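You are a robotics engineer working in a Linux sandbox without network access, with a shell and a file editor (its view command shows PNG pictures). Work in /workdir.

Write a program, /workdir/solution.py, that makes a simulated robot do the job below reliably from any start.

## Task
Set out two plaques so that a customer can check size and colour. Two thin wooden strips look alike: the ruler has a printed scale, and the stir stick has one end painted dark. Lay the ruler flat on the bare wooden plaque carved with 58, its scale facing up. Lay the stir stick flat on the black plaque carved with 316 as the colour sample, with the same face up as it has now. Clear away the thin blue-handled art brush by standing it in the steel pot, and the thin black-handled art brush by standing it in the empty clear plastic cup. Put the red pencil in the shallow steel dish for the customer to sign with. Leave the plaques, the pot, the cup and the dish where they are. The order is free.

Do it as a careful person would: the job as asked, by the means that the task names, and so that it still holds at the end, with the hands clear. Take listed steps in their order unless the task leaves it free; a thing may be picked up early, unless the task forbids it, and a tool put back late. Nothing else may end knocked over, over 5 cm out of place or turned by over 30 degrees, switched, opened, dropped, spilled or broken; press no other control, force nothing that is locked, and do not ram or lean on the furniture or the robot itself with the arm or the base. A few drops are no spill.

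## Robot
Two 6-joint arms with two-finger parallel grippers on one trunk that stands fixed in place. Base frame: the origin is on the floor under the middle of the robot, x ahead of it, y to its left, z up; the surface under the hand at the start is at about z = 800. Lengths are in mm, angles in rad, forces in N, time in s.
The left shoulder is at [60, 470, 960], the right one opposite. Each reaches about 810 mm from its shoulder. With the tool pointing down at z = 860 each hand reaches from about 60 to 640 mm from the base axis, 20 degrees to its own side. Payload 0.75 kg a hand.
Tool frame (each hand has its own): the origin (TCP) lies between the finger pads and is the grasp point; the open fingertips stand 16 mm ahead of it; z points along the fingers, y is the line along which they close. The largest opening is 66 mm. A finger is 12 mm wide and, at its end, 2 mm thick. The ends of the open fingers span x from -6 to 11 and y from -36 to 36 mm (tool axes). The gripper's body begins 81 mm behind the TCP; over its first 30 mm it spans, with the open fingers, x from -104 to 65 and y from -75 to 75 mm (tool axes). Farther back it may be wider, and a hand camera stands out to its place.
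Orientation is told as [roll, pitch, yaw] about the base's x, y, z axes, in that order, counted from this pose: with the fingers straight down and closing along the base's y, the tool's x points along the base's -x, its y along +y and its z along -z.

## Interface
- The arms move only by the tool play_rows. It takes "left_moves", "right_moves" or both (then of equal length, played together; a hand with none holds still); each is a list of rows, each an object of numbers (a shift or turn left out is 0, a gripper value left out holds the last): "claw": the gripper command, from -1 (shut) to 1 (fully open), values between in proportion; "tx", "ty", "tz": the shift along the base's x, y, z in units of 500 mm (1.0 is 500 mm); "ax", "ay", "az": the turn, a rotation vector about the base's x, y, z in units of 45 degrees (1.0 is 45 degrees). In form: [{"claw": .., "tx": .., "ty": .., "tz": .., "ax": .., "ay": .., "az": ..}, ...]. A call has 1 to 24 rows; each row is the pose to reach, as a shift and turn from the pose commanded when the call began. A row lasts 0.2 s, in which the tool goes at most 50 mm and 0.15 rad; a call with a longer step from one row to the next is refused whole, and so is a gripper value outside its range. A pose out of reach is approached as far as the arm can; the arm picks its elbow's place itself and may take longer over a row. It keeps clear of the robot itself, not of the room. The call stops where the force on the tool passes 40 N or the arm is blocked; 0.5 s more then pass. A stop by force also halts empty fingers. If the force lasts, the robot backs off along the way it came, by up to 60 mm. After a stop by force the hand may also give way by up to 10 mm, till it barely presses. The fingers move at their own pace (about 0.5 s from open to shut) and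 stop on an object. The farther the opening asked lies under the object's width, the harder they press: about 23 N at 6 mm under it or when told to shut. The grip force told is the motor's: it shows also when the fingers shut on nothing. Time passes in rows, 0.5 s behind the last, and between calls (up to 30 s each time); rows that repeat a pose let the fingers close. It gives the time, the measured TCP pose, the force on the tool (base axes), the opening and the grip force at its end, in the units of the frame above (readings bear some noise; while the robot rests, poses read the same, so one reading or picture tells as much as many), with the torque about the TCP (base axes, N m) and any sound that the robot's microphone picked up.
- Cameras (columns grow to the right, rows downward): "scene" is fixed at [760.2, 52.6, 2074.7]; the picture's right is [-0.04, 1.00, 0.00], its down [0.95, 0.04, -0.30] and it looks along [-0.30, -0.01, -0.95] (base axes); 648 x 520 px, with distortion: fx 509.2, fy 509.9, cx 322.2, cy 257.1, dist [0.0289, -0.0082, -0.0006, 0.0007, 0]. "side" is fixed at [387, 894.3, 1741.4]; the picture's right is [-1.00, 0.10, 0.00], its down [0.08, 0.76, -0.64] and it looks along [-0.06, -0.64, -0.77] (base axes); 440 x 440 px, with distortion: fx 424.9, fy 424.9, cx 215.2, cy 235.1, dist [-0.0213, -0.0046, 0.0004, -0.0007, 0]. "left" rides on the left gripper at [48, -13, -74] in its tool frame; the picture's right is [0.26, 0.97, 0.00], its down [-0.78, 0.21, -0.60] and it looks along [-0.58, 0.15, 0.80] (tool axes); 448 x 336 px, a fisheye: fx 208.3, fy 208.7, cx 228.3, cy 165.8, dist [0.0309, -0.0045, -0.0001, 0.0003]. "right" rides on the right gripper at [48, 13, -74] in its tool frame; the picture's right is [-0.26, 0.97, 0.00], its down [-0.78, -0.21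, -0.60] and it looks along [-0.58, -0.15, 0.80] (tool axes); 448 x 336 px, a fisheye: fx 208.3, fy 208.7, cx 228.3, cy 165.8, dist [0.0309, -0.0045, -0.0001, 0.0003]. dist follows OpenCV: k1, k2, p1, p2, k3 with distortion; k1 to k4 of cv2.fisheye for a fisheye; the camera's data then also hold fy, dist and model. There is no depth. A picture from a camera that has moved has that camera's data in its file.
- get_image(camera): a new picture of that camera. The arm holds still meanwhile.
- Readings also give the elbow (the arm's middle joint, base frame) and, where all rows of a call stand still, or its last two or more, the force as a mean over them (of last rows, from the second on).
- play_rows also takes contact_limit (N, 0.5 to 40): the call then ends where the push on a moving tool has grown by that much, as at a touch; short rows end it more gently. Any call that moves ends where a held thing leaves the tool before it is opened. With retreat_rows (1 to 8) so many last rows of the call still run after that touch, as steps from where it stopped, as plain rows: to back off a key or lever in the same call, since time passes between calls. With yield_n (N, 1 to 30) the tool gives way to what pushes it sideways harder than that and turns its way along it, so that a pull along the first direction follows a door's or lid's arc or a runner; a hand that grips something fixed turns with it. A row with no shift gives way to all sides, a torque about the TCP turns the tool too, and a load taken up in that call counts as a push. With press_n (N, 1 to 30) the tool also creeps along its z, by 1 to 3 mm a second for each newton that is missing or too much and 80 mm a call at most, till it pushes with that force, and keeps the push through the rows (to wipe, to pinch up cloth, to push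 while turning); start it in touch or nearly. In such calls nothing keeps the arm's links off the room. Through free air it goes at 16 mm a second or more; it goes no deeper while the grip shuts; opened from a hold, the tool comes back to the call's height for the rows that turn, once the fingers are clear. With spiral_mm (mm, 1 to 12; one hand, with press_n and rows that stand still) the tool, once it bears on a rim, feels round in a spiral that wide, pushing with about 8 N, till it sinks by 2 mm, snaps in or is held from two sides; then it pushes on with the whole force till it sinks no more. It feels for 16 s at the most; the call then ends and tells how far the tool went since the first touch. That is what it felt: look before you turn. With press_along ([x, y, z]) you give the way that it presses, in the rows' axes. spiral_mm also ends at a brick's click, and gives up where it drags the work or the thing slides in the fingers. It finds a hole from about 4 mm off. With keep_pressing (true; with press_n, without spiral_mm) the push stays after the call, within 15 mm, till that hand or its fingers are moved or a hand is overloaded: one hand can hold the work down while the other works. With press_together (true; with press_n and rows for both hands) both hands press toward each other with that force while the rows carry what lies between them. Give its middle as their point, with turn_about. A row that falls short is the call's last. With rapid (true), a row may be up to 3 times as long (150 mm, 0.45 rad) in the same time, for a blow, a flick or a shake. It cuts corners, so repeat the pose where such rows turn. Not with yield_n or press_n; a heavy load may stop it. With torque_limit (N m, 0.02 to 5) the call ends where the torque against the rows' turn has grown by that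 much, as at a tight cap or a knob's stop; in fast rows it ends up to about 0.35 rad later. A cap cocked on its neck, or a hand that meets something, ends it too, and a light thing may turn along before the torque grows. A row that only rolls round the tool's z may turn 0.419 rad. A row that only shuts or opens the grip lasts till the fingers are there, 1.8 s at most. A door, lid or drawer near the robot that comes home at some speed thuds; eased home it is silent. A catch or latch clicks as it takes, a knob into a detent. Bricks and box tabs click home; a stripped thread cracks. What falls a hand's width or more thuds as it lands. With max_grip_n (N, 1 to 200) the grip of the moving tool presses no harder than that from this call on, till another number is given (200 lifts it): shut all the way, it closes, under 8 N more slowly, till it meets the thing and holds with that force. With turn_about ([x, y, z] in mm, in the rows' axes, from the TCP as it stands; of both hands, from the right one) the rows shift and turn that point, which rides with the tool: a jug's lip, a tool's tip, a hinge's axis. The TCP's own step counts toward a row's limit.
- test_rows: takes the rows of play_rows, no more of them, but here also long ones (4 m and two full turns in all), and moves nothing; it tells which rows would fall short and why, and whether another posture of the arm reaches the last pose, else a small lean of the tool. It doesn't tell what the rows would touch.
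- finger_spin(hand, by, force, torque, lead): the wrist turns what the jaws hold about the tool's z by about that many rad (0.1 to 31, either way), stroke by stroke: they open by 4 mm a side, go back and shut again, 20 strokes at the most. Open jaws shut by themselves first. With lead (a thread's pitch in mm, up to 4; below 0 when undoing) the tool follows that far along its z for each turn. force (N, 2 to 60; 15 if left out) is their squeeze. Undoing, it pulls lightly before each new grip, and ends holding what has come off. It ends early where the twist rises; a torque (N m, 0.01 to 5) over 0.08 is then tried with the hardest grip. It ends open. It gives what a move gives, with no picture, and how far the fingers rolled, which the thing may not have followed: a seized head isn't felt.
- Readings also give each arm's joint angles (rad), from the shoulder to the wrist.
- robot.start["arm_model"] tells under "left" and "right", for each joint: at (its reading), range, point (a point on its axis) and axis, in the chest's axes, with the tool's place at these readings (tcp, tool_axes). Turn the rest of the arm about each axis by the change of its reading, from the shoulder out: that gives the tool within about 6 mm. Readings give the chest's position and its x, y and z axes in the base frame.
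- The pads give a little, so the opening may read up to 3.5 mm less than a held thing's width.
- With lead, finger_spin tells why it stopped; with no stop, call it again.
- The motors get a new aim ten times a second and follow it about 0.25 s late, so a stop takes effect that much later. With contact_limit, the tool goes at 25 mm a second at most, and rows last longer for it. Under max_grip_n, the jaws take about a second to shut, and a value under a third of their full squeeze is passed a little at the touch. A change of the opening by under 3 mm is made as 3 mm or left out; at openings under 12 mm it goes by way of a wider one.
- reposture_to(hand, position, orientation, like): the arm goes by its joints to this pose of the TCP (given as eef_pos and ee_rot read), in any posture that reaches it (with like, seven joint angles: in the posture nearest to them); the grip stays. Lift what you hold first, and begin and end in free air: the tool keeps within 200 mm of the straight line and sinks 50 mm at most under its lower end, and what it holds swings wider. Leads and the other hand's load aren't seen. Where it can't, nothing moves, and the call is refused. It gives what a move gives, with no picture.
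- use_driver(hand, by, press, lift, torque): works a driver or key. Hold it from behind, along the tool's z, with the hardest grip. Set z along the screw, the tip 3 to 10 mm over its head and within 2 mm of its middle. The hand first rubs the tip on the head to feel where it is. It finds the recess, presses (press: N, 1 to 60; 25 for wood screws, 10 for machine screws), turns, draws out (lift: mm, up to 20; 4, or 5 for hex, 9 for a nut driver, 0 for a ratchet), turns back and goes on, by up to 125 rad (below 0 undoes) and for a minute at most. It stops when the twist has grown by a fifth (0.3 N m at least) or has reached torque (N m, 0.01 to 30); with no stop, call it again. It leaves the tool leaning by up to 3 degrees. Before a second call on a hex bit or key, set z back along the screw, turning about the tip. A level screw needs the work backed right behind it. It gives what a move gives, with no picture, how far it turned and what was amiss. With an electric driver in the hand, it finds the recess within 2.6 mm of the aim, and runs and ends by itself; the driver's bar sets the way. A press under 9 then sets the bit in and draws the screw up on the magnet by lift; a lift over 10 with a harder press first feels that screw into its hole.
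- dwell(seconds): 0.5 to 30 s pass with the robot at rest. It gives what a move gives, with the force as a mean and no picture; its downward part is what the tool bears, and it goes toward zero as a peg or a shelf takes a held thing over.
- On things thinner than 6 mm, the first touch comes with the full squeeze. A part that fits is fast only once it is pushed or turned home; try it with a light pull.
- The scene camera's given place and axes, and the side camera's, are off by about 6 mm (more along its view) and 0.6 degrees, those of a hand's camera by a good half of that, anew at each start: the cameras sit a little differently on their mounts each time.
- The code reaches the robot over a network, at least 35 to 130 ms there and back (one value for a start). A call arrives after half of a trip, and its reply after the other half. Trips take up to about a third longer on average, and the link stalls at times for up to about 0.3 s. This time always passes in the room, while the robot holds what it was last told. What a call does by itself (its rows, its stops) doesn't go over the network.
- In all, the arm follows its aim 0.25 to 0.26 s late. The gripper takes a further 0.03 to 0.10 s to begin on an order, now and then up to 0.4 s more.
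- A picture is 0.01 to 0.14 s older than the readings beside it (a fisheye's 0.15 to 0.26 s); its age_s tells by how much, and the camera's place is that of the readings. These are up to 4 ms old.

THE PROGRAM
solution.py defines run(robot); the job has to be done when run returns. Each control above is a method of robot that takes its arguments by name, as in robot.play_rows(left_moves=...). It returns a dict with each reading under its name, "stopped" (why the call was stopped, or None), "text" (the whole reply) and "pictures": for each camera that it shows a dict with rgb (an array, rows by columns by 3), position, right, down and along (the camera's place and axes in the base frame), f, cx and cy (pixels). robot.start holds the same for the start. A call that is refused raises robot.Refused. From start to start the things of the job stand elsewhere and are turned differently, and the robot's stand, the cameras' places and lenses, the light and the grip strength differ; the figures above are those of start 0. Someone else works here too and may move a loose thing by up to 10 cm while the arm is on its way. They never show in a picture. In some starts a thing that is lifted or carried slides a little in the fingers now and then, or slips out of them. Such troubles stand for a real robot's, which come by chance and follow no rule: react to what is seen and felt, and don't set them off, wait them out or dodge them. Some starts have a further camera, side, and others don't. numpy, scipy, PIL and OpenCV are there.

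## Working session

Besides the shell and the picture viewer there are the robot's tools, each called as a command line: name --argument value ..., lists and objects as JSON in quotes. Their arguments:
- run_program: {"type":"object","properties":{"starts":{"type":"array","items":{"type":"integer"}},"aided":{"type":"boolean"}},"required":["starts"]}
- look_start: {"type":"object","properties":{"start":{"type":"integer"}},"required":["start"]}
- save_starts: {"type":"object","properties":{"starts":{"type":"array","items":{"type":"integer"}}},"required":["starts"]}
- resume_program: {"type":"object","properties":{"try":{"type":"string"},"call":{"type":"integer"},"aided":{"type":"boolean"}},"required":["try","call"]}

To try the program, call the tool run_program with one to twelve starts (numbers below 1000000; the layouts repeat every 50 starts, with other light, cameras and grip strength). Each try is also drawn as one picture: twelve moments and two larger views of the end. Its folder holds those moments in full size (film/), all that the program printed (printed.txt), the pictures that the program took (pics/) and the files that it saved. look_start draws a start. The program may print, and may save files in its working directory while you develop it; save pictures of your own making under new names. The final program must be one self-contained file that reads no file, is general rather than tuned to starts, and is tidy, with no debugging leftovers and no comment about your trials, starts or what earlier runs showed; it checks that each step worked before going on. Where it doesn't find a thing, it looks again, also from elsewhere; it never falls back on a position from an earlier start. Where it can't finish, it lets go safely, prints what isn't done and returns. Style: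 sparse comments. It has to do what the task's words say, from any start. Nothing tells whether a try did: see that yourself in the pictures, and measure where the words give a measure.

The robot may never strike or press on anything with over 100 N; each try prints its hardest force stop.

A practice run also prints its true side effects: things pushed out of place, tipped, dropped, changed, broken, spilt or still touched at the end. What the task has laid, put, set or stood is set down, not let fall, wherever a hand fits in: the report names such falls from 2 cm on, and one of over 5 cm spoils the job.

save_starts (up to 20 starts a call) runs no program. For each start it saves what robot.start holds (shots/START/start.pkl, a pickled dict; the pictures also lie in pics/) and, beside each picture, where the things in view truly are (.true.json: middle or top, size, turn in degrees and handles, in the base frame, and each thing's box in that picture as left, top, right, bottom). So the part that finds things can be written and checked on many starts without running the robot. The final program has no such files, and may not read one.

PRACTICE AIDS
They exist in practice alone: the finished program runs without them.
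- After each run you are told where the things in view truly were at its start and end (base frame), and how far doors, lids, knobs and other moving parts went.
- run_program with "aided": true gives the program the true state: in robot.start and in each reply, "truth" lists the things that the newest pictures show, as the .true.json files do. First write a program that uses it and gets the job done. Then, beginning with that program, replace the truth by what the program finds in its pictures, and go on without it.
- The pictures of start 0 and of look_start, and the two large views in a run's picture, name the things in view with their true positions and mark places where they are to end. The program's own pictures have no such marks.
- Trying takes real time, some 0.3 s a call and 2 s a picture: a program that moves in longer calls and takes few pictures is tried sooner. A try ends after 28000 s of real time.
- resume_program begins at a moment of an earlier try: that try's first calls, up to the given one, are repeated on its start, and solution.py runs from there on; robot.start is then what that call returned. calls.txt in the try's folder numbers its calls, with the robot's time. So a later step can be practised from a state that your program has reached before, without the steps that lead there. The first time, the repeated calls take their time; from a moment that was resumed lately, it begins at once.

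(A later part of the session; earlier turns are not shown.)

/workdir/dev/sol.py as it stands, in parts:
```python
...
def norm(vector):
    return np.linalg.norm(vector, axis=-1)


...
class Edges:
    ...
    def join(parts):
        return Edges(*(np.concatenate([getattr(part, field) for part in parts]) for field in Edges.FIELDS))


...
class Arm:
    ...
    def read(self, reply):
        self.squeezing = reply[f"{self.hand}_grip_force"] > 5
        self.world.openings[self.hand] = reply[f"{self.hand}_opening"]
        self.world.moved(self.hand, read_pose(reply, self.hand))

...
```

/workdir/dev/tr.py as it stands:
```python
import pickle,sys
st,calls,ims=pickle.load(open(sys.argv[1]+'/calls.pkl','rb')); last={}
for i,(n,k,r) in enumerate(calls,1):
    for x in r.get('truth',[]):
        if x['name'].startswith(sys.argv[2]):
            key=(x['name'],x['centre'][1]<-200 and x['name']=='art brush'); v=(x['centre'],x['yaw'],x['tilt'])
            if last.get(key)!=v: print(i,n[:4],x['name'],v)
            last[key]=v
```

```bash
cd /workdir; awk '/PICK blue brush>pot/{f=1} f{print; n++} n>55{exit}' runs/015_start52/log.txt | tail -n +12 | cut -c1-260; python dev/tr.py runs/015_start52 'art brush' | tail -22; echo; python dev/tr.py runs/015_start60 'brush pot';  python dev/tr.py runs/015_start60 'art brush' | head -40
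```

```text
[113]  touched [3.9 2.8 1.2]
[114]  press [359.2, 0.5, 817.7] [-8.3, -10.5, 5.0] 7.0 169.5
[114]  jaws 0 -> 7.0 31.6 [353.   -4.5 818.8] 
[115]  move r  [353.  -4. 854.] err [-0.4 -2.6 -6.4] [-0.3  0.3 -0.2] F [0.9, -0.3, -8.1] o 7.0 t 171.6
[116] look right all:40/41 blackpl:19/19 bluebru:13/14 e:3/4 nearedg:8/8  dr [-0.4  0.  -0.2][ 0.  -0.   0.1] grip [-0.6 -0.2 -0.5][ 0.9  0.7 -0.4] est-true [ -3.9 -10.7  -1.4] tilt 1/7 yaw -90/-89.0
[116] DELIVER blue brush>pot right cost 1 spot 42 pitch -11 flip 1 goal [ 28.9  -7.7 108.6]
[118]  move r  [ 544. -133. 1077.] err [-1.1  2.6 -1.9] [-0.   0.7 -0.2] F [20.9, 24.5, 7.2] o 5.3 t 180.2
[119] look right all:54/58 barepla:34/34 bluebru:13/17 e:3/3 sideedg:7/7  dr [ 0.  -0.2 -1.3][0.2 0.1 0.2] grip [-7.8 -0.1 -0.3][ 0.3  1.8 -0.4] est-true [-28.8  -7.    3.3] tilt 62/84 yaw -14/-23.0
[120] look scene all:224/245 barepla:21/37 blackpl:45/45 blackbr:32/32 e:9/9 pot:6/8 cup:9/11 dish:35/36 nearedg:53/53 sideedg:24/24 
[121]  move r  [ 549. -135. 1082.] err [0.6 1.1 0.6] [ 0.  -0.3  0.4] F [3.4, 6.2, -4.8] o 5.3 t 181.5
[122]  move r  [ 538. -132. 1008.] err [-1.6  0.1  2. ] [ 0.1  0.1 -0.3] F [16.9, 19.3, 1.7] o 5.3 t 183.4
[123] look right all:51/58 barepla:35/35 blackpl:5/5 bluebru:11/17 e:3/3 pot:0/1  dr [ 0.8 -0.6 -1.1][ 0.1 -0.   0. ] grip [-7.8 -0.1 -0.1][-0.3  2.  -0.4] est-true [-28.1  -8.4   2.3] tilt 62/83 yaw -15/-26.0
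[124] look scene all:217/236 barepla:23/39 blackpl:45/45 blackbr:32/32 e:9/9 pot:1/1 cup:4/5 dish:35/36 nearedg:53/53 sideedg:24/24 
[125]  move r  [ 533. -130.  974.] err [-1.   1.7  0.1] [ 0.3 -0.1  0.1] F [-0.1, -1.7, 3.6] o 5.3 t 185.5
[126]  move r  [ 531. -130.  959.] err [ 2.  -0.6  7.2] [-0.  -0.6  0. ] F [3.6, 3.6, 9.3] o 5.3 t 186.4
[127]  move r  [ 531. -130.  959.] err [ 2.5 -0.7  6.9] [ 0.1 -0.9  0. ] F [6.0, 5.7, 13.2] o 5.3 t 187.4
[128]  jaws 28.8 -> 29.0 0.1 [ 528.4 -129.1  952.9] 
[129]  move r  [ 492. -120.  986.] err [ 1.2 -0.4 -2.2] [-0.   0.1  0.1] F [13.4, 14.9, -2.4] o 29.0 t 190.9
[130]  move r  [ 105. -225. 1100.] err [-2.4  0.1  0.1] [-0.5  0.1  0. ] F [3.8, 13.6, 5.8] o 66.0 t 195.1
[131] look scene all:266/289 barepla:24/40 blackpl:45/45 blackbr:32/32 e:9/9 pot:15/17 cup:31/35 dish:35/36 nearedg:60/60 sideedg:24/24 
[131] FOUND {'blue brush': [0.98, 679.19, -183.58, 5.76]}
[131] SEAT blue brush 800.0 [0. 0. 0.]
[131] look scene all:301/324 barepla:24/40 blackpl:45/45 bluebru:34/34 e:9/9 blackbr:32/32 e:9/9 pot:16/18 cup:31/35 dish:34/35 nearedg:60/60 sideedg:24/24 
[131] SURVEY ruler* [-18. -34.] stir st* [  0. -24.] bare pl [ -6. -18.] black p [ -4. -13.] blue br [ -6. -11.] black b [ -9. -11.] pencil* [10. -4.] pot [-6. -9.] cup [-7. -9.] dish [-2. -9.] shares 0.93 1.00 1.00 0.24
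[131] PICK black brush>cup right cost 1 spot 45 pitch 0 flip 1 goal [-44.6  11.9 101. ]
[132]  move r  [ 363. -516.  916.] err [2.6 0.6 4.4] [-0.2 -0.1 -0.2] F [-0.5, 0.5, 5.5] o 28.1 t 201.3
[133] look right all:111/112 barepla:17/17 blackbr:68/69 e:8/9 nearedg:16/16 sideedg:9/9  dr [-0.5 -0.5  1. ][-0.2  0.   0.3]
[134]  move r  [ 364. -515.  851.] err [-0.8 -0.5 -0.8] [ 0.1  0.1 -0.2] F [1.7, 1.0, 6.6] o 28.1 t 203.5
[135]  move r  [ 364. -515.  827.] err [-1.6 -0.  -0.6] [ 0.2  0.  -0.4] F [2.0, -0.2, 6.5] o 28.1 t 204.7
[136]  move r  [ 364. -515.  827.] err [ 0.3 -0.3 -1. ] [-0.2 -0.   0.3] F [-12.1, 0.5, 3.1] o 28.1 t 205.6
[137] look right all:80/82 blackbr:61/63 e:4/6 nearedg:10/10 sideedg:9/9  dr [-0.3  0.3 -0.3][ 0.1  0.1 -0.1]
[138]  move r  [ 364. -514.  818.] err [ 0.1  1.1 -0.8] [ 0.2 -0.1  0.1] F [2.8, 0.8, 6.2] o 28.1 t 206.9
[139]  press [373.1, -502.7, 816.0] [2.5, -0.4, 14.6] 28.3 208.3
[139]  touched [0.6 0.8 0. ]
[140]  press [371.4, -502.9, 816.1] [3.1, -0.3, 4.0] 6.7 209.7
[140]  jaws 0 -> 6.7 32.4 [ 363.2 -513.8  816.4] 
[141]  move r  [ 363. -514.  851.] err [1.4 0.2 1.4] [ 0.2  0.1 -0.2] F [0.2, 1.7, -10.2] o 6.7 t 211.6
[142] look right all:33/33 barepla:4/4 blackbr:15/15 e:3/3 nearedg:13/13 sideedg:1/1  dr [ 0.  -0.  -0.1][-0.  0. -0.] grip [-0.  -0.1 -0.2][ 1.5  0.4 -0.2] est-true [-8.6 -9.4 -1.4] tilt 0/1 yaw 105/106.0
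[142] DELIVER black brush>cup right cost 1 spot 46 pitch -0 flip 1 goal [-44.6  11.9 101. ]
[144]  move r  [ 270. -179. 1048.] err [-1.1 -0.2  2.9] [ 0.3 -0.7  0.1] F [-9.8, -7.2, -1.7] o 6.7 t 218.8
[145] look right all:22/22 blackbr:15/15 e:3/3 cup:5/5 nearedg:2/2  dr [ 0.  -0.2  0. ][-0. -0. -0.] grip [-0.  -0.1 -0.3][ 1.2  0.5 -0.2] est-true [-6.8 -9.   2.5] tilt 54/54 yaw 166/166.0
[146] look scene all:249/267 barepla:28/40 blackpl:45/45 bluebru:34/34 e:9/9 pot:16/18 cup:21/24 dish:34/35 nearedg:46/46 sideedg:24/24 
[147]  move r  [ 279. -182.  986.] err [ 2.1 -2.4 -2.8] [-0.1  0.1 -0. ] F [2.2, 1.8, 6.6] o 6.7 t 221.2
[148]  move r  [ 279. -182.  986.] err [-1.5  0.8 -1.3] [-0.1  0.4  0.1] F [11.8, 6.9, -3.8] o 6.7 t 222.1
[149] look right all:23/23 blackbr:15/15 e:3/3 cup:5/5 nearedg:3/3  dr [-0.8  0.4 -0.6][-0.1  0.  -0. ] grip [-0.1 -0.  -0.4][ 0.8  0.7 -0.1] est-true [-7.7 -8.   1.9] tilt 55/54 yaw 165/165.0
146 get_ art brush ([685.0, -171.0, 804.0], -30.0, 126)
146 get_ art brush ([290.0, -174.0, 1008.0], 166.0, 54)
147 play art brush ([685.0, -171.0, 804.0], -30.0, 126)
147 play art brush ([302.0, -179.0, 941.0], 165.0, 54)
148 play art brush ([685.0, -171.0, 804.0], -30.0, 126)
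148 play art brush ([298.0, -176.0, 942.0], 165.0, 54)
149 get_ art brush ([685.0, -171.0, 804.0], -30.0, 126)
149 get_ art brush ([298.0, -176.0, 942.0], 165.0, 54)
150 get_ art brush ([685.0, -171.0, 804.0], -30.0, 126)
150 get_ art brush ([298.0, -176.0, 943.0], 165.0, 54)
151 play art brush ([685.0, -171.0, 804.0], -30.0, 126)
151 play art brush ([307.0, -179.0, 916.0], 166.0, 54)
152 play art brush ([685.0, -171.0, 804.0], -30.0, 126)
152 play art brush ([307.0, -178.0, 903.0], 165.0, 54)
153 play art brush ([685.0, -171.0, 804.0], -30.0, 126)
153 play art brush ([306.0, -183.0, 890.0], 171.0, 48)
154 play art brush ([685.0, -171.0, 804.0], -30.0, 126)
154 play art brush ([306.0, -183.0, 890.0], 171.0, 48)
155 play art brush ([685.0, -171.0, 804.0], -30.0, 126)
155 play art brush ([306.0, -183.0, 890.0], 171.0, 48)
156 get_ art brush ([685.0, -171.0, 804.0], -30.0, 126)
156 get_ art brush ([306.0, -183.0, 890.0], 171.0, 48)

1 play brush pot ([434.0, -42.0, 852.0], 13.0, 0)
88 play brush pot ([442.0, 37.0, 852.0], -34.0, 0)
1 play art brush ([338.0, 251.0, 805.0], -86.0, 0)
1 play art brush ([373.0, -335.0, 805.0], -81.0, 0)
82 play art brush ([337.0, 251.0, 805.0], -87.0, 2)
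83 play art brush ([337.0, 252.0, 839.0], -87.0, 3)
84 get_ art brush ([337.0, 251.0, 839.0], -87.0, 3)
85 play art brush ([422.0, -75.0, 1023.0], 169.0, 90)
86 play art brush ([437.0, -115.0, 1025.0], 102.0, 98)
88 play art brush ([340.0, 244.0, 872.0], -86.0, 37)
89 play art brush ([339.0, 253.0, 832.0], -86.0, 14)
90 play art brush ([337.0, 253.0, 815.0], -87.0, 5)
91 play art brush ([336.0, 255.0, 806.0], -86.0, 3)
92 play art brush ([336.0, 255.0, 805.0], -86.0, 0)
105 play art brush ([337.0, 255.0, 805.0], -86.0, 2)
106 play art brush ([336.0, 257.0, 836.0], -87.0, 6)
108 play art brush ([432.0, 11.0, 1034.0], -91.0, 54)
109 play art brush ([444.0, -5.0, 1035.0], -90.0, 57)
111 get_ art brush ([445.0, -5.0, 1035.0], -90.0, 58)
112 play art brush ([445.0, 5.0, 962.0], -90.0, 59)
114 get_ art brush ([445.0, 5.0, 961.0], -90.0, 59)
115 play art brush ([444.0, 11.0, 926.0], -89.0, 59)
116 play art brush ([445.0, 14.0, 912.0], -89.0, 60)
117 play art brush ([445.0, 11.0, 899.0], -86.0, 55)
132 play art brush ([373.0, -335.0, 840.0], -81.0, 1)
134 play art brush ([309.0, -160.0, 1007.0], -60.0, 54)
135 play art brush ([445.0, 11.0, 899.0], -86.0, 55)
135 play art brush ([309.0, -160.0, 1008.0], -60.0, 54)
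136 get_ art brush ([445.0, 11.0, 899.0], -86.0, 55)
136 get_ art brush ([309.0, -160.0, 1008.0], -60.0, 54)
137 get_ art brush ([445.0, 11.0, 899.0], -86.0, 55)
137 get_ art brush ([309.0, -160.0, 1008.0], -60.0, 54)
138 play art brush ([445.0, 11.0, 899.0], -86.0, 55)
138 play art brush ([307.0, -153.0, 946.0], -60.0, 55)
139 get_ art brush ([445.0, 11.0, 899.0], -86.0, 55)
139 get_ art brush ([307.0, -153.0, 946.0], -60.0, 55)
140 get_ art brush ([445.0, 11.0, 899.0], -86.0, 55)
140 get_ art brush ([307.0, -153.0, 946.0], -60.0, 55)
141 play art brush ([445.0, 11.0, 899.0], -86.0, 55)
141 play art brush ([305.0, -147.0, 917.0], -60.0, 55)
142 play art brush ([445.0, 11.0, 899.0], -86.0, 55)
142 play art brush ([302.0, -147.0, 905.0], -60.0, 55)
```

```bash
cd /workdir; cat src/e_plan.py
```

```text
# ---------------------------------------------------------------- choosing grasps, places and ways

HOVER = 100.0
PARKED = {hand: Pose([105, -225 * side, 1100], rot_z(1.39 * side) @ DOWN) for hand, side in SIDE.items()}


class Setback(Exception):
    """A step did not work out, so the table has to be looked over again."""


@dataclasses.dataclass
class Plan:
    """grasp: the tool in the thing's frame; goal: the thing in the target's frame; entry: from there to the way in."""

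    cost: float
    hand: str
    thing: Thing
    target: Thing
    grasp: Pose
    goal: Pose
    entry: np.ndarray
    drag: bool = False


def jaw_gap(thing):
    return thing.width + (16 if isinstance(thing, Slab) else 19)


def is_deep(target):
    return isinstance(target, Vessel) and target.height > target.rim


def table_spot(pose):
    spot = Thing("table")
    spot.pose = pose
    return spot


def cheapest(plans):
    return min(filter(None, plans), key=lambda plan: plan.cost, default=None)


def grasps(thing, target):
    """Tool poses in the thing's frame, with the fingertips on the ground, and what each costs."""
    pitches = np.radians([-30, -20, -10, 0, 10, 20, 30])
    if isinstance(thing, Slab):
        spot, pitch, turn = combinations(np.arange(-120, 121, 15), pitches * 0.75, (0, np.pi))
        cost = (spot / 25) ** 2 + (pitch / 0.1) ** 2
    elif is_deep(target):
        spot, pitch, turn = combinations((25, 35, 45, 55, 65), pitches, (0, np.pi))
        cost = ((spot - 45) / 12) ** 2 + (pitch / 0.3) ** 2 + 4 * (turn == 0)
    else:
        spot, pitch, turn = combinations(np.arange(-50, 51, 12.5), pitches, (0, np.pi))
        cost = ((spot + 15 * np.cos(turn)) / 22) ** 2 + (pitch / 0.25) ** 2
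    R = rot_z(turn) @ rot_y(pitch) @ DOWN
    return Pose(vectors(spot, 0, 4.9 * np.abs(np.sin(pitch))) - R @ FINGERTIP, R), cost


def goals(thing, target):
    """Poses in the target's frame at which to let the thing go, the ways in and what each costs."""
    if isinstance(target, Slab):
        along, across, tilt, turn = combinations((-20, 0, 20), np.arange(-30, 31, 10), np.radians(np.arange(-21, 22, 7)), (0, np.pi))
        poses = Pose(vectors(along, across, target.height + 2.5 + (thing.width / 2 + 7) * np.abs(np.sin(tilt))), rot_x(tilt) @ rot_z(turn))
        return poses, vectors(0 * along, 0, 35), (along / 25) ** 2 + (across / 16) ** 2 + (tilt / 0.2) ** 2
    if not isinstance(target, Vessel):
        return Pose([[0, 0, 2]], np.eye(3)), vectors(0, 0, [35]), np.zeros(1)
    headings = np.linspace(0, 2 * np.pi, 24, endpoint=False)
    if is_deep(target):
        heading, turn = combinations(headings, [0])
        foot, depth = np.array([13 - target.foot, 0, 12]), target.height - 12
        slope = np.arctan2(depth, target.foot + target.rim - 30)
        entry = rot_z(heading) @ np.array([-0.7 * foot[0], 0, depth + 30])
    else:
        heading, turn = combinations(headings, (0, np.pi))
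        foot = np.array([22 - target.foot, 0, 12])
        slope = np.arctan2(target.height - 3, target.foot + target.rim - 24)
        entry = vectors(0 * heading, 0, target.height + 15)
    leaning = Pose(rot_z(heading) @ foot, rot_z(heading) @ rot_y(-slope))
    return leaning @ Pose(vectors(thing.length / 2, 0 * turn, -thing.height / 2), rot_z(turn)), entry, 0 * heading


def between(start, end, step):
    """Poses along the straight line, without the first."""
    twist = start.twist_to(end)
    count = int(norm(twist[:3]) / step) + 1
    return [start.twisted(twist * share) for share in np.arange(1, count + 1) / count]


def stack(poses):
    return Pose(np.stack([pose.p for pose in poses]), np.stack([pose.R for pose in poses]))


def sweep(hand, stops, shift, turn):
    """Joint angles from stop to stop, in steps that move the tool by no more than shift and turn."""
    steps = []
    for start, end in zip(stops, stops[1:]):
        tools = tool_at(hand, np.linspace(start, end, 13))
        turns = np.arccos(np.clip((dots(tools.R[1:], tools.R[:-1]).sum(-1) - 1) / 2, -1, 1))
        count = int(12 * max(norm(np.diff(tools.p, axis=0)).max() / shift, turns.max() / turn)) + 1
        steps += list(np.linspace(start, end, count + 1)[1:])
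    return np.array(steps)


def raised(hand, tool, height):
    """The pose lifted to that height, drawn in and tilted as far as the arm's reach and joints ask."""
    wrist = tool.p + (height - tool.p[2]) * UP - HAND * tool.R[:, 2] - shoulder(hand)
    excess = max(0, norm(wrist[:2]) - np.sqrt(max(590 ** 2 - wrist[2] ** 2, 0)))
    joints = joints_for(hand, Pose(np.r_[tool.p[:2] - excess * unit(wrist[:2]), height], tool.R))
    return tool_at(hand, np.minimum(joints, HIGHEST + 0.03))


def crowding(gap):
    return np.where(gap > 2.5, (np.maximum(16 - gap, 0) / 4) ** 2, np.inf)


class Planner:
    def __init__(self, world):
        self.world = world
        self.setbacks = collections.Counter()
        self.rng = np.random.default_rng(0)

    def gaps(self, points, ignore=()):
        """How far each point is from the things and from the robot's platform."""
        gaps = np.hypot(np.maximum(points[..., 0] - 175, 0), np.maximum(points[..., 2] - 835, 0))
        for thing in self.world.known():
            if thing not in ignore and not isinstance(thing, Border):
                gaps = np.minimum(gaps, thing.distance(points))
        return gaps

    def clearance(self, hand, joints, opening, thing=None, grip=None, touching=None):
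        """The narrowest gap in each posture. The fingertips and their load may meet the table and what is in touching."""
        middles, radii = arm_balls(hand, joints, opening)
        big = radii > 10
        fine, fine_radii, bulk = middles[..., ~big, :], radii[~big], middles[..., big, :]
        if grip:
            load, load_radii = thing.balls()
            fine = np.concatenate([fine, (tool_at(hand, joints) @ grip).place(load)], -2)
            fine_radii = np.r_[fine_radii, load_radii]
        fine_gaps = self.gaps(fine, (thing, touching))
        if touching is None:
            fine_gaps = np.minimum(fine_gaps, fine[..., 2] - TABLE)
        idle, idle_radii = self.world.arm(other(hand))
        bulk_gaps = np.minimum.reduce([
            self.gaps(bulk, [thing]), bulk[..., 2] - TABLE,
            np.hypot(np.maximum(norm(bulk[..., :2] - shoulder(hand)[:2]) - 65, 0), np.maximum(bulk[..., 2] - 990, 0)),
            (norm(bulk[..., None, :] - idle[idle_radii > 22]) - idle_radii[idle_radii > 22]).min(-1) - 15])
        return np.minimum((fine_gaps - fine_radii).min(-1), (bulk_gaps - radii[big]).min(-1) - 3)

    def bed(self, thing):
        """The plaque on which a thing lies flat, or else the thing itself."""
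        plaques = [under for under in self.world.known() if getattr(under, "jagged", 0) and thing.pose.R[2, 2] > 0.995
                   and thing.pose.p[2] > TABLE + under.height - 3 and under.distance(thing.pose.p) < 10]
        return plaques[0] if plaques else thing

    def descent_cost(self, hand, thing, tools, opening):
        steps = tools[:, None].shifted(np.outer([0, 12, 30, 60, HOVER], UP))
        joints = joints_for(hand, steps)
        gap = self.clearance(hand, joints, opening, thing, touching=self.bed(thing)).min(-1)
        tips = tools.place(FINGERTIP + np.outer([-0.5, 0.5], [0, opening, 0]))[..., 2].min(-1)
        possible = np.isfinite(strain(joints[:, 3])) & (tips > TABLE - 2)
        return crowding(gap) + strain(joints[:, 0]) + np.where(possible, 0, np.inf)

    def delivery_cost(self, hand, thing, target, tool, grip, entry):
        way_in = joints_for(hand, tool.shifted(np.outer(np.linspace(0, 1, 6), entry)))
        way_out = joints_for(hand, tool.shifted(np.outer([0, -25, -50], tool.R[:, 2])))
        gap = min(self.clearance(hand, way_in, thing.width, thing, grip, target).min(),
                  self.clearance(hand, way_out, jaw_gap(thing) + 10, thing, touching=target).min())
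        return crowding(gap - 4) + 0.3 * strain(way_in).max() + 0.1 * strain(way_out).max()

    def deliveries(self, hand, thing, target, holds, costs):
        """The cheapest plan that takes one of these grasps on to the target."""
        poses, entries, goal_costs = goals(thing, target)
        tools = (target.pose @ poses)[None] @ holds[:, None]
        joints = joints_for(hand, tools)
        swing = np.abs(joints - joints_for(hand, thing.pose @ holds)[:, None])[..., 3:].sum(-1)
        total = costs[:, None] + goal_costs + strain(joints) + 0.25 * swing
        best = None
        for index in np.argsort(total, axis=None)[:500]:
            i, j = np.unravel_index(index, total.shape)
            if total[i, j] >= (best.cost if best else np.inf):
                break
            cost = total[i, j] + self.delivery_cost(hand, thing, target, tools[i, j], holds[i].inverse(), target.pose.R @ entries[j])
            if cost < (best.cost if best else np.inf):
                best = Plan(cost, hand, thing, target, holds[i], poses[j], entries[j])
        return best

    def direct(self, thing, target):
        holds, costs = grasps(thing, target)
        costs += self.rng.uniform(0, 3, len(costs)) * max(self.setbacks[thing] - 1, 0)
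        plans = []
        for hand in SIDE:
            usable = np.flatnonzero(np.isfinite(strain(joints_for(hand, thing.pose @ holds))))
            if len(usable):
                total = costs[usable] + self.descent_cost(hand, thing, thing.pose @ holds[usable], jaw_gap(thing))
                plans.append(self.deliveries(hand, thing, target, holds[usable], total))
        return cheapest(plans)

    def onward(self, hand, target):
        """The plan for a thing that is already in the hand."""
        return self.deliveries(hand, self.world.held[hand], target, stack([self.world.grip(hand).inverse()]), np.zeros(1))

    def free_spots(self, thing, top):
        """Empty places on the table for the thing, each as a target, with the room around it."""
        x, y, yaw = combinations(np.arange(260, 521, 30), np.arange(-560, 561, 30), np.radians(np.arange(0, 360, 30)))
        poses = Pose(vectors(x, y, TABLE), rot_z(yaw))
        points = poses.place(thing.balls()[0][::2])
        room = np.minimum(self.gaps(points, [thing]), top.room(thing)[top.cell(points)]).min(-1)
        return poses[room > 14], room[room > 14]

    def direct_from(self, pose, thing, target):
        start, thing.pose = thing.pose, pose
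        plan = self.direct(thing, target)
        thing.pose = start
        return plan

    def relay(self, thing, target, top):
        """The first leg of the cheapest way to the target by way of a free spot on the table."""
        poses, room = self.free_spots(thing, top)
        holds, costs = grasps(thing, target)
        nearest = min(SIDE, key=lambda hand: norm(shoulder(hand) - target.pose.p))
        first = min(SIDE, key=lambda hand: norm(shoulder(hand) - thing.pose.p))
        easiest = np.argsort(costs)[:4]
        rough = (strain(joints_for(nearest, poses[:, None] @ holds[easiest])) + costs[easiest]).min(-1)
        rough += (np.maximum(norm(poses.p - shoulder(first)) - 540, 0) / 25) ** 2 + (np.maximum(50 - room, 0) / 12) ** 2
        best = None
        for index in np.argsort(rough + norm(poses.p - thing.pose.p) / 300)[:25]:
            leg = self.direct(thing, table_spot(poses[index]))
            rest = leg and self.direct_from(poses[index], thing, target)
            if rest:
                leg.cost += rest.cost + (max(50 - room[index], 0) / 12) ** 2 + 10
                best = cheapest([best, leg])
                if best.cost < 20:
                    break
        return best

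    def drag(self, thing, target):
        """The plan that pulls a strip clear with the shut fingertips, where there is no room to grip it."""
        start, plans = Pose([*thing.pose.p[:2], TABLE], rot_z(thing.pose.yaw)), []
        turn, pitch = combinations((0, np.pi), (-0.2, 0, 0.2))
        R = start.R @ rot_z(turn) @ rot_y(pitch) @ DOWN
        tools = Pose(thing.pose.place(thing.height * UP) - R @ FINGERTIP, R)
        costs = {hand: self.descent_cost(hand, thing, tools, 0) + (pitch / 0.1) ** 2 for hand in SIDE}
        hand = min(SIDE, key=lambda hand: costs[hand].min())
        for x, y in combinations((-45, 0, 45), (-40, -22, 0, 22, 40)).T:
            end = start @ Pose([x, y, 0], np.eye(3))
            gaps = [self.gaps(pose.place(thing.balls()[0]), [thing]).min() for pose in [start] + between(start, end, 10)]
            rest = min(gaps) > min(gaps[0] - 1, 4) and end.p[0] > 265 and self.direct_from(end, thing, target)
            if rest and np.isfinite(costs[hand].min()):
                press = thing.pose.inverse() @ tools[costs[hand].argmin()]
                cost = costs[hand].min() + rest.cost + np.hypot(x, y) / 15 + 25
                plans.append(Plan(cost, hand, thing, target, press, end, end.p - start.p, drag=True))
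        return cheapest(plans)

    def plan(self, thing, target, top):
        plan = self.direct(thing, target)
        if not plan or plan.cost > 18:
            plan = cheapest([plan, self.relay(thing, target, top)])
        if not plan and isinstance(thing, Slab):
            plan = self.drag(thing, target)
        return plan

    def route(self, hand, end, opening):
        """Tool poses that lead to the end through free air, as low as is safe."""
        world = self.world
        start, thing = world.tool(hand), world.held[hand]
        best, lowest = None, np.inf
        for rise in (None, 0, 25, 55, 90, 130, 180, 240, 300):
            stops = [end]
            if rise is not None:
                up, over = (raised(hand, pose, max(start.p[2], end.p[2]) + rise) for pose in (start, end))
                stops = between(start, up, 40) + [over] + between(over, end, 40)
            joints = sweep(hand, joints_for(hand, stack([start] + stops)), 14, 0.08)
            gaps = self.clearance(hand, joints, opening, thing, thing and world.grip(hand))
            cost = ((np.maximum(28 - gaps, 0) / 10) ** 4).sum() / 4 + (rise or 0) / 25 + 0.3 * (rise is not None)
            if cost < lowest and gaps.min() > min(3, gaps[0] - 2, gaps[-1] - 2) and joints[:, 4].min() > 0.15:
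                best, lowest = stops, cost
        if best is None:
            raise Setback("no free way")
        return best
```

```bash
cd /workdir; cat > dev/piv2.py <<'E'
import sys,re,glob
# in-hand errors at each look while carrying
for d in sys.argv[1:]:
    try: L=open(d+'/log.txt').read().split('\n')
    except Exception: continue
    name=None; out=[]; first=None
    for l in L:
        m=re.search(r'PICK ([a-z ]+)>',l)
        if m: name=m.group(1); first=None
        m=re.search(r'^\[(\d+)\].*grip (\[.*?\])(\[.*?\]) est-true \[(.*?)\] tilt (-?\d+)/(\d+)',l)
        if m:
            import numpy as np
            e=np.array(m.group(4).split(),float); a,b=abs(int(m.group(5))),int(m.group(6))
            if first is None: first=e
            if np.linalg.norm(e-first)>7 or (abs(a-b)>6 and 'brush' in name): out.append(f"{name}@{m.group(1)} {(e-first).round()} {a}/{b}")
        if 'slipped' in l and 'SETBACK' in l: out.append('SLIP '+name)
    if out: print(d[5:], '; '.join(out)[:400])
E
python dev/piv2.py runs/00[89]_* runs/01*_*; python dev/tr.py runs/015_start52 'art brush' | grep -v "383.0, -545" | sed -n 1,45p | awk '$1>110 && $1<131'
```

```text
008_start10 SLIP ruler
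008_start18 pencil@74 [-7.  3.  0.] 18/19
009_start10 SLIP stir stick
009_start14 ruler@19 [ 3. -8. -2.] 1/1; stir stick@43 [ 0. -8. -1.] 1/9
009_start15 black brush@134 [0. 0. 0.] 1/18
009_start16 pencil@46 [ 7. -1.  1.] 17/17; pencil@50 [ 7. -1.  1.] 19/18
009_start17 SLIP stir stick
010_start17 SLIP stir stick; blue brush@112 [0. 0. 0.] 0/54; blue brush@115 [ 1. -2. -1.] 62/74; blue brush@121 [ 0. -1. -1.] 63/73
011_start21 ruler@20 [ 0. -7. -3.] 0/7; blue brush@103 [0. 0. 0.] 0/23
011_start22 pencil@76 [ 7. -1.  0.] 18/17; pencil@80 [ 8. -0.  1.] 19/18
011_start24 ruler@32 [ 1.  7. -2.] 1/14; blue brush@142 [-1. -8. -0.] 1/3
012_start30 ruler@23 [ 2. -7. -2.] 0/7; black brush@145 [0. 0. 0.] 1/8
012_start32 blue brush@112 [0. 0. 0.] 1/9; blue brush@115 [-2. -4.  0.] 0/7
012_start34 ruler@22 [ 1. -8. -2.] 1/7; stir stick@47 [ 0. -8.  2.] 3/15; SLIP stir stick
012_start35 SLIP stir stick
012_start37 ruler@21 [ 1.  8. -0.] 1/7
012_start38 blue brush@90 [ 1. -7.  0.] 1/4
012_start39 SLIP ruler; SLIP ruler
014_start30 ruler@20 [ 1. -8. -2.] 0/7; blue brush@107 [ 0. -8.  0.] 0/2
014_start50 SLIP ruler; SLIP stir stick; pencil@84 [-8. -1.  3.] 18/20; pencil@88 [-8. -0.  3.] 18/21; blue brush@107 [0. 0. 0.] 1/17
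014_start52 SLIP ruler; SLIP ruler; blue brush@107 [0. 0. 0.] 0/9; SLIP ruler; ruler@205 [ -0. -10.  -2.] 1/9
014_start57 black brush@115 [0. 0. 0.] 1/12
014_start59 stir stick@44 [1. 8. 2.] 2/15
014_start61 ruler@18 [-1. -9. -4.] 0/13
015_start51 SLIP ruler
015_start52 ruler@20 [ 1. -9. -2.] 0/0; blue brush@119 [-25.   4.   5.] 62/84; blue brush@123 [-24.   2.   4.] 62/83
015_start56 ruler@19 [ 0. -7. -2.] 1/8
015_start59 black brush@117 [26. -8. 18.] 54/89; black brush@135 [0. 0. 0.] 0/17
015_start60 blue brush@87 [-2. 27. 10.] 61/98
114 play art brush ([356.0, 47.0, 805.0], -89.0, 8)
115 play art brush ([356.0, 44.0, 834.0], -89.0, 7)
117 play art brush ([477.0, -47.0, 1000.0], -73.0, 55)
118 play art brush ([562.0, -122.0, 1022.0], -23.0, 84)
121 play art brush ([568.0, -124.0, 1032.0], -26.0, 84)
122 play art brush ([555.0, -122.0, 959.0], -26.0, 83)
125 play art brush ([549.0, -118.0, 923.0], -29.0, 83)
126 play art brush ([550.0, -119.0, 916.0], -29.0, 83)
127 play art brush ([550.0, -119.0, 916.0], -28.0, 83)
128 play art brush ([685.0, -171.0, 804.0], -30.0, 126)
```

```bash
cd /workdir; cat src/d_world.py
```

```text
# ---------------------------------------------------------------- what is known, refined by every picture

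def spread(shift_mm, turn_degrees):
    return np.r_[np.broadcast_to(shift_mm, 3), np.radians(np.broadcast_to(turn_degrees, 3))]


@dataclasses.dataclass
class Match:
    """How much of an outline was found in a picture, and how much of it should have been in view."""

    found: float = 0.0
    expected: float = 0.0

    def confirms(self, share, least):
        return self.expected >= least and self.found >= share * self.expected

    def refutes(self, share, least):
        return self.expected >= least and self.found < share * self.expected


class World:
    """A Kalman filter over the things' poses, the cameras' mounts and the errors of the arms' readings."""

    ARM = np.r_[np.radians([1.3, 0.4, 0.4, 4.0, 2.4, 2.8]), 7, 7, 3]
    DRIFT = spread(1.6, 0.35)
    IN_HAND = spread([2.0, 0.25, 1.0], [2.5, 1.2, 0.4])
    CREEP = spread([1.5, 0.05, 0.5], [0.5, 0.7, 0.1])
    SLIDE = spread([9, 0.05, 2], [1, 9, 0.1])
    FOUND = np.array([5.0, 5.0, 0.03])
    UNSTEADY = np.array([0.3, 0.3, 0.001])

    def __init__(self, mounts):
        self.things = make_things()
        self.mounts = mounts
        self.readings, self.openings, self.grips = {}, {}, {}
        self.held = dict.fromkeys(SIDE)
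        sigmas = {"scene": spread([5, 5, 10], 0.5), "fringe": [0.25]}
        for hand in SIDE:
            sigmas.update({(hand, "arm"): self.ARM, (hand, "drift"): self.DRIFT,
                           (hand, "mount"): spread(3.2, 0.2), (hand, "grip"): self.IN_HAND})
        sigmas.update(dict.fromkeys(self.things, self.FOUND))
        ends = np.cumsum([len(sigma) for sigma in sigmas.values()])
        self.at = {key: slice(end - len(sigma), end) for (key, sigma), end in zip(sigmas.items(), ends)}
        self.x = np.zeros(ends[-1])
        self.P = np.diag(np.concatenate(list(sigmas.values())) ** 2)
        self.rng = np.random.default_rng(0)
        # The joints' offsets mostly cancel at the fingertips where the tool points down.
        for hand, place in itertools.product(SIDE, ([350, 400, 900], [450, 150, 900])):
            rows = self.error_rows(hand, joints_for(hand, Pose(np.multiply(place, [1, -SIDE[hand], 1]), DOWN)))
            self.measure(rows[:3], np.zeros(3), 5.0)

    def measure(self, rows, surprise, noise):
        gain = self.P @ rows.T @ np.linalg.inv(rows @ self.P @ rows.T + noise ** 2 * np.eye(len(rows)))
        self.x = self.x + gain @ surprise
        self.P = self.P - gain @ rows @ self.P

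    def reset(self, key, value, sigma):
        part = self.at[key]
        self.x[part] = value
        self.P[part, :] = self.P[:, part] = 0
        self.P[part, part] = np.diag(np.square(sigma))

    def loosen(self, key, sigma):
        self.P[self.at[key], self.at[key]] += np.diag(np.square(sigma))

    def state(self):
        return self.x.copy(), self.P.copy()

    def restore(self, state):
        self.x, self.P = state[0].copy(), state[1].copy()
        self.refresh()

    def put(self, thing, place, seat=FLAT):
        """Starts to follow a thing at (x, y, yaw)."""
        self.reset(thing.name, place, self.FOUND)
        thing.seat, thing.settled = seat, False
        thing.pose = Pose([*place[:2], 0], rot_z(place[2])) @ seat

    def seat(self, thing, place):
        """How a fallen thing comes to rest at (x, y, yaw): with its middle as low as what lies under it allows."""
        x, y = combinations(np.linspace(-1, 1, 61) * (thing.length / 2 - 5), np.array([-1, 1]) * max(thing.width / 2 - 5, 0))
        points = Pose([*place[:2], TABLE], rot_z(place[2])).place(vectors(x, y, 0))
        eye, heights = points.mean(0) + 1e5 * UP, np.zeros(len(x))
        for under in self.known():
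            beside = isinstance(under, Vessel) and norm(points - under.pose.p).min() > under.foot - 5
            if under is not thing and not isinstance(under, Border) and not beside:
                heights = np.maximum(heights, norm(points - eye) - under.crossing(eye, unit(points - eye)))
        roll = (None, None) if y.any() else (0, 0)
        z, along, across = optimize.linprog([1, 0, 0], -vectors(1, x, y), -heights, bounds=[(0, None), (None, None), roll]).x
        return Pose((TABLE + z) * UP, rot_y(-np.arctan(along)) @ rot_x(np.arctan(across)))

    def take(self, hand, thing):
        """The jaws centre what they grip, and turn it into line."""
        grip = self.tool(hand).inverse() @ thing.pose
        R = rot_z(-np.arctan(grip.R[1, 0] / grip.R[0, 0])) @ grip.R
        self.held[hand], self.grips[hand] = thing, Pose([grip.p[0], -R[1, 2] * thing.height / 2, grip.p[2]], R)
        self.reset((hand, "grip"), 0, self.IN_HAND)

    def grip(self, hand):
        """The held thing's pose in the tool frame."""
        slide = self.x[self.at[hand, "grip"]]
        return Pose(slide[:3], rot(slide[3:])) @ self.grips[hand]

    def error_rows(self, hand, joints):
        """How the true tool lies off the read one, as a twist that is linear in the state."""
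        tools = tool_at(hand, joints + 1e-5 * np.eye(7, 6))
        turns = np.column_stack([tools[6].twist_to(tools[joint]) for joint in range(6)]) * 1e5
        rows = np.zeros((6, len(self.x)))
        rows[:, self.at[hand, "arm"]] = np.hstack([turns, np.eye(6, 3)])
        rows[:, self.at[hand, "drift"]] = np.eye(6)
        return rows

    def joints(self, hand):
        return joints_for(hand, self.readings[hand])

    def tool(self, hand):
        return self.readings[hand].twisted(self.error_rows(hand, self.joints(hand)) @ self.x)

    def reading_for(self, hand, tool):
        """The joint angles that are read when the tool truly has this pose."""
        joints = joints_for(hand, tool)
        for _ in range(3):
            joints = joints_for(hand, tool.twisted(-self.error_rows(hand, joints) @ self.x))
        return joints

    def known(self):
        return [thing for thing in self.things.values() if thing.pose]

    def lying(self):
        return [thing for thing in self.known() if not thing.settled and thing not in self.held.values()]

    def refresh(self):
        for thing in self.lying():
            x, y, yaw = self.x[self.at[thing.name]]
            thing.pose = Pose([x, y, 0], rot_z(yaw)) @ thing.seat
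        for hand, thing in self.held.items():
            if thing:
                thing.pose = self.tool(hand) @ self.grip(hand)

    def moved(self, hand, reading):
        """Part of a reading's error changes with the posture, so what was learnt of it fades along the way."""
        if hand in self.readings:
            twist = self.readings[hand].twist_to(reading)
            keep = np.exp(-norm(twist[:3]) / 500 - norm(twist[3:]) / 2.5)
            part = self.at[hand, "drift"]
            self.x[part] *= keep
            self.P[part, :] *= keep
            self.P[:, part] *= keep
            self.loosen((hand, "drift"), self.DRIFT * np.sqrt(1 - keep ** 2))
        self.readings[hand] = reading
        self.refresh()

    def arm(self, hand):
        return arm_balls(hand, joints_for(hand, self.tool(hand)), self.openings[hand])

    def true_view(self, camera, view):
        if camera in SIDE:
            return view.at(self.tool(camera) @ self.mounts[camera].twisted(self.x[self.at[camera, "mount"]]))
        return view.at(view.pose.twisted(self.x[self.at[camera]]))

    def sight(self, camera, view):
        """A test that tells which points the camera sees past the arms."""
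        arms = [self.arm(hand) for hand in SIDE if hand != camera]
        covered = finger_mask(view, self.tool(camera), self.openings[camera]) if camera in SIDE else None

        def sees(points):
            pixels, offsets = view.project(points), points - view.pose.p
            seen = view.shows(pixels)
            if covered is not None:
                column, row = np.where(seen[:, None], pixels, 0).astype(int).T
                seen &= ~covered[row, column]
            for middles, radii in arms:
                seen &= first_hit(view.pose.p, unit(offsets), middles, radii + 4) > norm(offsets) + 15
            return seen
        return sees

    def standing_out(self, view, thing, edges):
        """The edge points that nothing hides and that stand out from what lies behind them."""
        offsets = edges.point + 3 * edges.out - view.pose.p
        rays = unit(offsets)
        met = np.min([np.where(rays[:, 2] < -0.15, np.inf, 1e6)] + [
            neighbour.crossing(view.pose.p, rays) for neighbour in self.known() if neighbour is not thing], 0)
        plain = np.isinf(met) | (edges.kind == Edges.MARK) | isinstance(thing, Vessel)
        if thing in self.held.values() or thing.seat.p[2] > TABLE + 1:
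            edges.kind[~plain] = Edges.ANY
            plain[:] = True
        return edges[plain & (met > norm(offsets) - 3)]

    def expected(self, camera, view):
        """The edge points that the picture should show, and whose they are."""
        sees, parts, owners = self.sight(camera, view), [], []
        for thing in self.known():
            if not thing.settled and not (thing in self.held.values() and thing is not self.held.get(camera)):
                edges = thing.edges(view)
                parts.append(self.standing_out(view, thing, edges[sees(edges.point)]))
                owners += [thing.name] * len(parts[-1].point)
        if camera in SIDE and not self.held[camera] and self.openings[camera] > 15:
            tool, tips = self.tool(camera), finger_edges(self.openings[camera])
            parts.append(Edges(tool.place(tips.point), tips.along @ tool.R.T, tips.out @ tool.R.T, tips.mix))
            owners += ["fingers"] * len(tips.point)
        return (Edges.join(parts), np.array(owners)) if owners else (None, None)

    def edge_search(self, camera, view):
        """For every expected edge point its pixel, its normal and how it shifts along that with the state."""
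        edges, owners = self.expected(camera, view)
        if edges is None:
            return None
        pixels = view.project(edges.point)
        slopes = np.stack([view.project(edges.point + 0.1 * axis) - pixels for axis in np.eye(3)], -1) * 10
        along = np.einsum("nij,nj->ni", slopes, edges.along)
        normal = unit(along[:, ::-1] * [1, -1])
        normal *= np.sign(dots(np.einsum("nij,nj->ni", slopes, edges.out), normal))[:, None]
        pull = np.einsum("ni,nij->nj", normal, slopes)

        def twist_rows(centre, axes=np.eye(3)):
            return np.hstack([pull @ axes, np.cross(edges.point - centre, pull) @ axes])

        J = np.zeros((len(pixels), len(self.x)))
        J[:, self.at["fringe"]] = ((edges.kind <= Edges.END) & (owners != "fingers"))[:, None]
        for thing in self.lying():
            J[:, self.at[thing.name]] = twist_rows(thing.pose.p)[:, [0, 1, 5]] * (owners == thing.name)[:, None]
        if camera in SIDE:
            tool, held = self.tool(camera), owners == getattr(self.held[camera], "name", "")
            J -= (twist_rows(tool.p) * ~(held | (owners == "fingers"))[:, None]) @ self.error_rows(camera, self.joints(camera))
            J[:, self.at[camera, "grip"]] = twist_rows(tool.p, tool.R) * held[:, None]
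            J[:, self.at[camera, "mount"]] = -twist_rows(view.pose.p, tool.R)
        else:
            J[:, self.at[camera]] = -twist_rows(view.pose.p)
        pixels = pixels + normal * (J[:, self.at["fringe"]] @ self.x[self.at["fringe"]])[:, None]
        return EdgeSearch(view, edges, owners, pixels, normal, along, J, norm(pull))

    def look(self, camera, view):
        """Like fit, but first tries whether a held thing has slid in the fingers."""
        if self.held.get(camera):
            state, part = self.state(), self.at[camera, "grip"]
            self.loosen((camera, "grip"), self.SLIDE)
            seen = self.fit(camera, view)
            slid = (np.abs(self.x[part] - state[0][part]) > 0.55 * self.SLIDE)[[0, 4]].any()
            if slid and seen[self.held[camera].name].confirms(0.7, 6):
                return seen
            self.restore(state)
            self.loosen((camera, "grip"), self.CREEP)
        return self.fit(camera, view)

    def fit(self, camera, view):
        """Fits the state to a picture. Gives, for each thing in view, how much of its outline was there."""
        self.reset("fringe", 0, [0.25])
        for thing in self.lying():
            self.loosen(thing.name, self.UNSTEADY)
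        before, doubt, P = self.x.copy(), self.P, self.P
        inverse = np.linalg.inv(self.P)
        for step, reach in enumerate((None, None, 5, 3, 2, 2)):
            search = self.edge_search(camera, self.true_view(camera, view))
            if search is None:
                self.x = before
                self.refresh()
                return collections.defaultdict(Match)
            if reach is None:
                self.x = self.x + search.best_shift(doubt / 9 ** step, self.rng)
            else:
                offset, firm = search.nearest_edges(reach)
                change = np.zeros_like(self.x)
                for _ in range(5):
                    agree = firm / (1 + ((offset - search.J @ change) / (search.noise * reach / 2)) ** 2) ** 2
                    weight = agree * search.weight / search.noise ** 2
                    P = np.linalg.inv(inverse + search.J.T @ (weight[:, None] * search.J))
                    change = P @ (search.J.T @ (weight * offset) + inverse @ (before - self.x))
                self.x = self.x + change
            self.refresh()
        self.P = (P + P.T) / 2
        there = firm * (np.abs(offset - search.J @ change) < np.where(search.across, 2.5, 1.6) * search.noise)
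        parts = {"all": search.owners != "fingers"}
        for name in self.things:
            parts[name], parts[name, "ends"] = search.owners == name, (search.owners == name) & search.across
        return {key: Match(there[part] @ search.weight[part], search.weight[part].sum()) for key, part in parts.items()}


class EdgeSearch:
    """Looks for the picture's edges across the expected ones."""

    def __init__(self, view, edges, owners, pixels, normal, along, J, scale):
        self.view, self.edges, self.owners = view, edges, owners
        self.pixels, self.normal, self.along, self.J = pixels, normal, along, J
        self.across = (edges.kind == Edges.END) | (edges.kind == Edges.MARK)
        self.weight = np.where(self.across, 1, np.clip(1.3 * norm(along), 0.02, 1))
        self.noise = np.hypot(np.where(edges.kind >= Edges.FAINT, 0.9, 0.6), 0.25 * scale)

    def strengths(self, reach):
        """Edge strength every half pixel across the outline; 1 is just clear of the picture's grain."""
        offsets = np.arange(-reach - 2, reach + 2.1, 0.5)
        sideways = self.along * np.minimum(2, 2 / np.maximum(norm(self.along)[:, None], 1e-6))
        pixels = self.pixels[:, None] + offsets[:, None] * self.normal[:, None]
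        colours = sum(self.view.colours(pixels + k * sideways[:, None]) for k in (-1, -0.5, 0, 0.5, 1)) / 5
        slopes = 2 * ndimage.gaussian_filter1d(colours, 1.6, order=1, axis=1)
        slope, kind = dots(slopes, self.edges.mix[:, None]), self.edges.kind[:, None]
        return offsets, np.select([kind == Edges.SIDE, kind == Edges.END, kind == Edges.MARK, kind == Edges.FAINT],
                                  [slope / 2.5, slope / 4, np.maximum(slope / 4, norm(slopes) / 16), np.abs(slope) / 0.8],
                                  norm(slopes) / 5)

    def best_shift(self, doubt, rng):
        """A random search along the most doubtful ways of the state, for when the outlines may be far off."""
        root = np.linalg.cholesky(doubt)
        _, sizes, ways = np.linalg.svd(np.sqrt(self.weight / self.weight.sum())[:, None] * self.J @ root, full_matrices=False)
        if sizes[0] < 0.8:
            return 0
        modes = root @ ways[:min(9, (sizes > 0.25).sum())].T
        effect = self.J @ modes
        blur = max(1.0, sizes[0] / 2.5)
        offsets, strength = self.strengths(int(min(45, 4 * sizes[0] + 4)))
        strength = np.clip(strength / 2.5 - 0.2, 0, 1)
        mean, scatter, rows = np.zeros(modes.shape[1]), np.eye(modes.shape[1]), np.arange(len(effect))
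        for width in np.geomspace(blur, 0.7, 8):
            wide = ndimage.gaussian_filter1d(ndimage.maximum_filter1d(strength, int(width) * 2 + 1, axis=1), 1.5 * width, axis=1)
            tries = mean + rng.standard_normal((1500, len(mean))) @ np.linalg.cholesky(scatter).T
            index = np.clip(((tries @ effect.T - offsets[0]) * 2 + 0.5).astype(int), 0, len(offsets) - 1)
            score = wide[rows, index] @ self.weight - 0.5 * dots(tries, tries)
            best = tries[np.argsort(-score)[:80]]
            mean, scatter = best.mean(0), 1.2 * np.atleast_2d(np.cov(best.T)) + 1e-6 * np.eye(len(mean))
        return modes @ mean

    def nearest_edges(self, reach):
        offsets, strength = self.strengths(reach)
        left, middle, right = strength[:, 2:-4], strength[:, 3:-3], strength[:, 4:-2]
        peak = (middle >= left) & (middle > right) & (middle > 1)
        pick = (peak * np.sqrt(np.abs(middle)) * np.exp(-0.5 * (offsets[3:-3] / reach) ** 2)).argmax(1)
        a, b, c = (values[np.arange(len(pick)), pick] for values in (left, middle, right))
        fine = np.clip((a - c) / np.minimum(2 * (a - 2 * b + c), -1e-6), -0.5, 0.5)
        return offsets[3:-3][pick] + fine / 2, peak.any(1).astype(float)
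```

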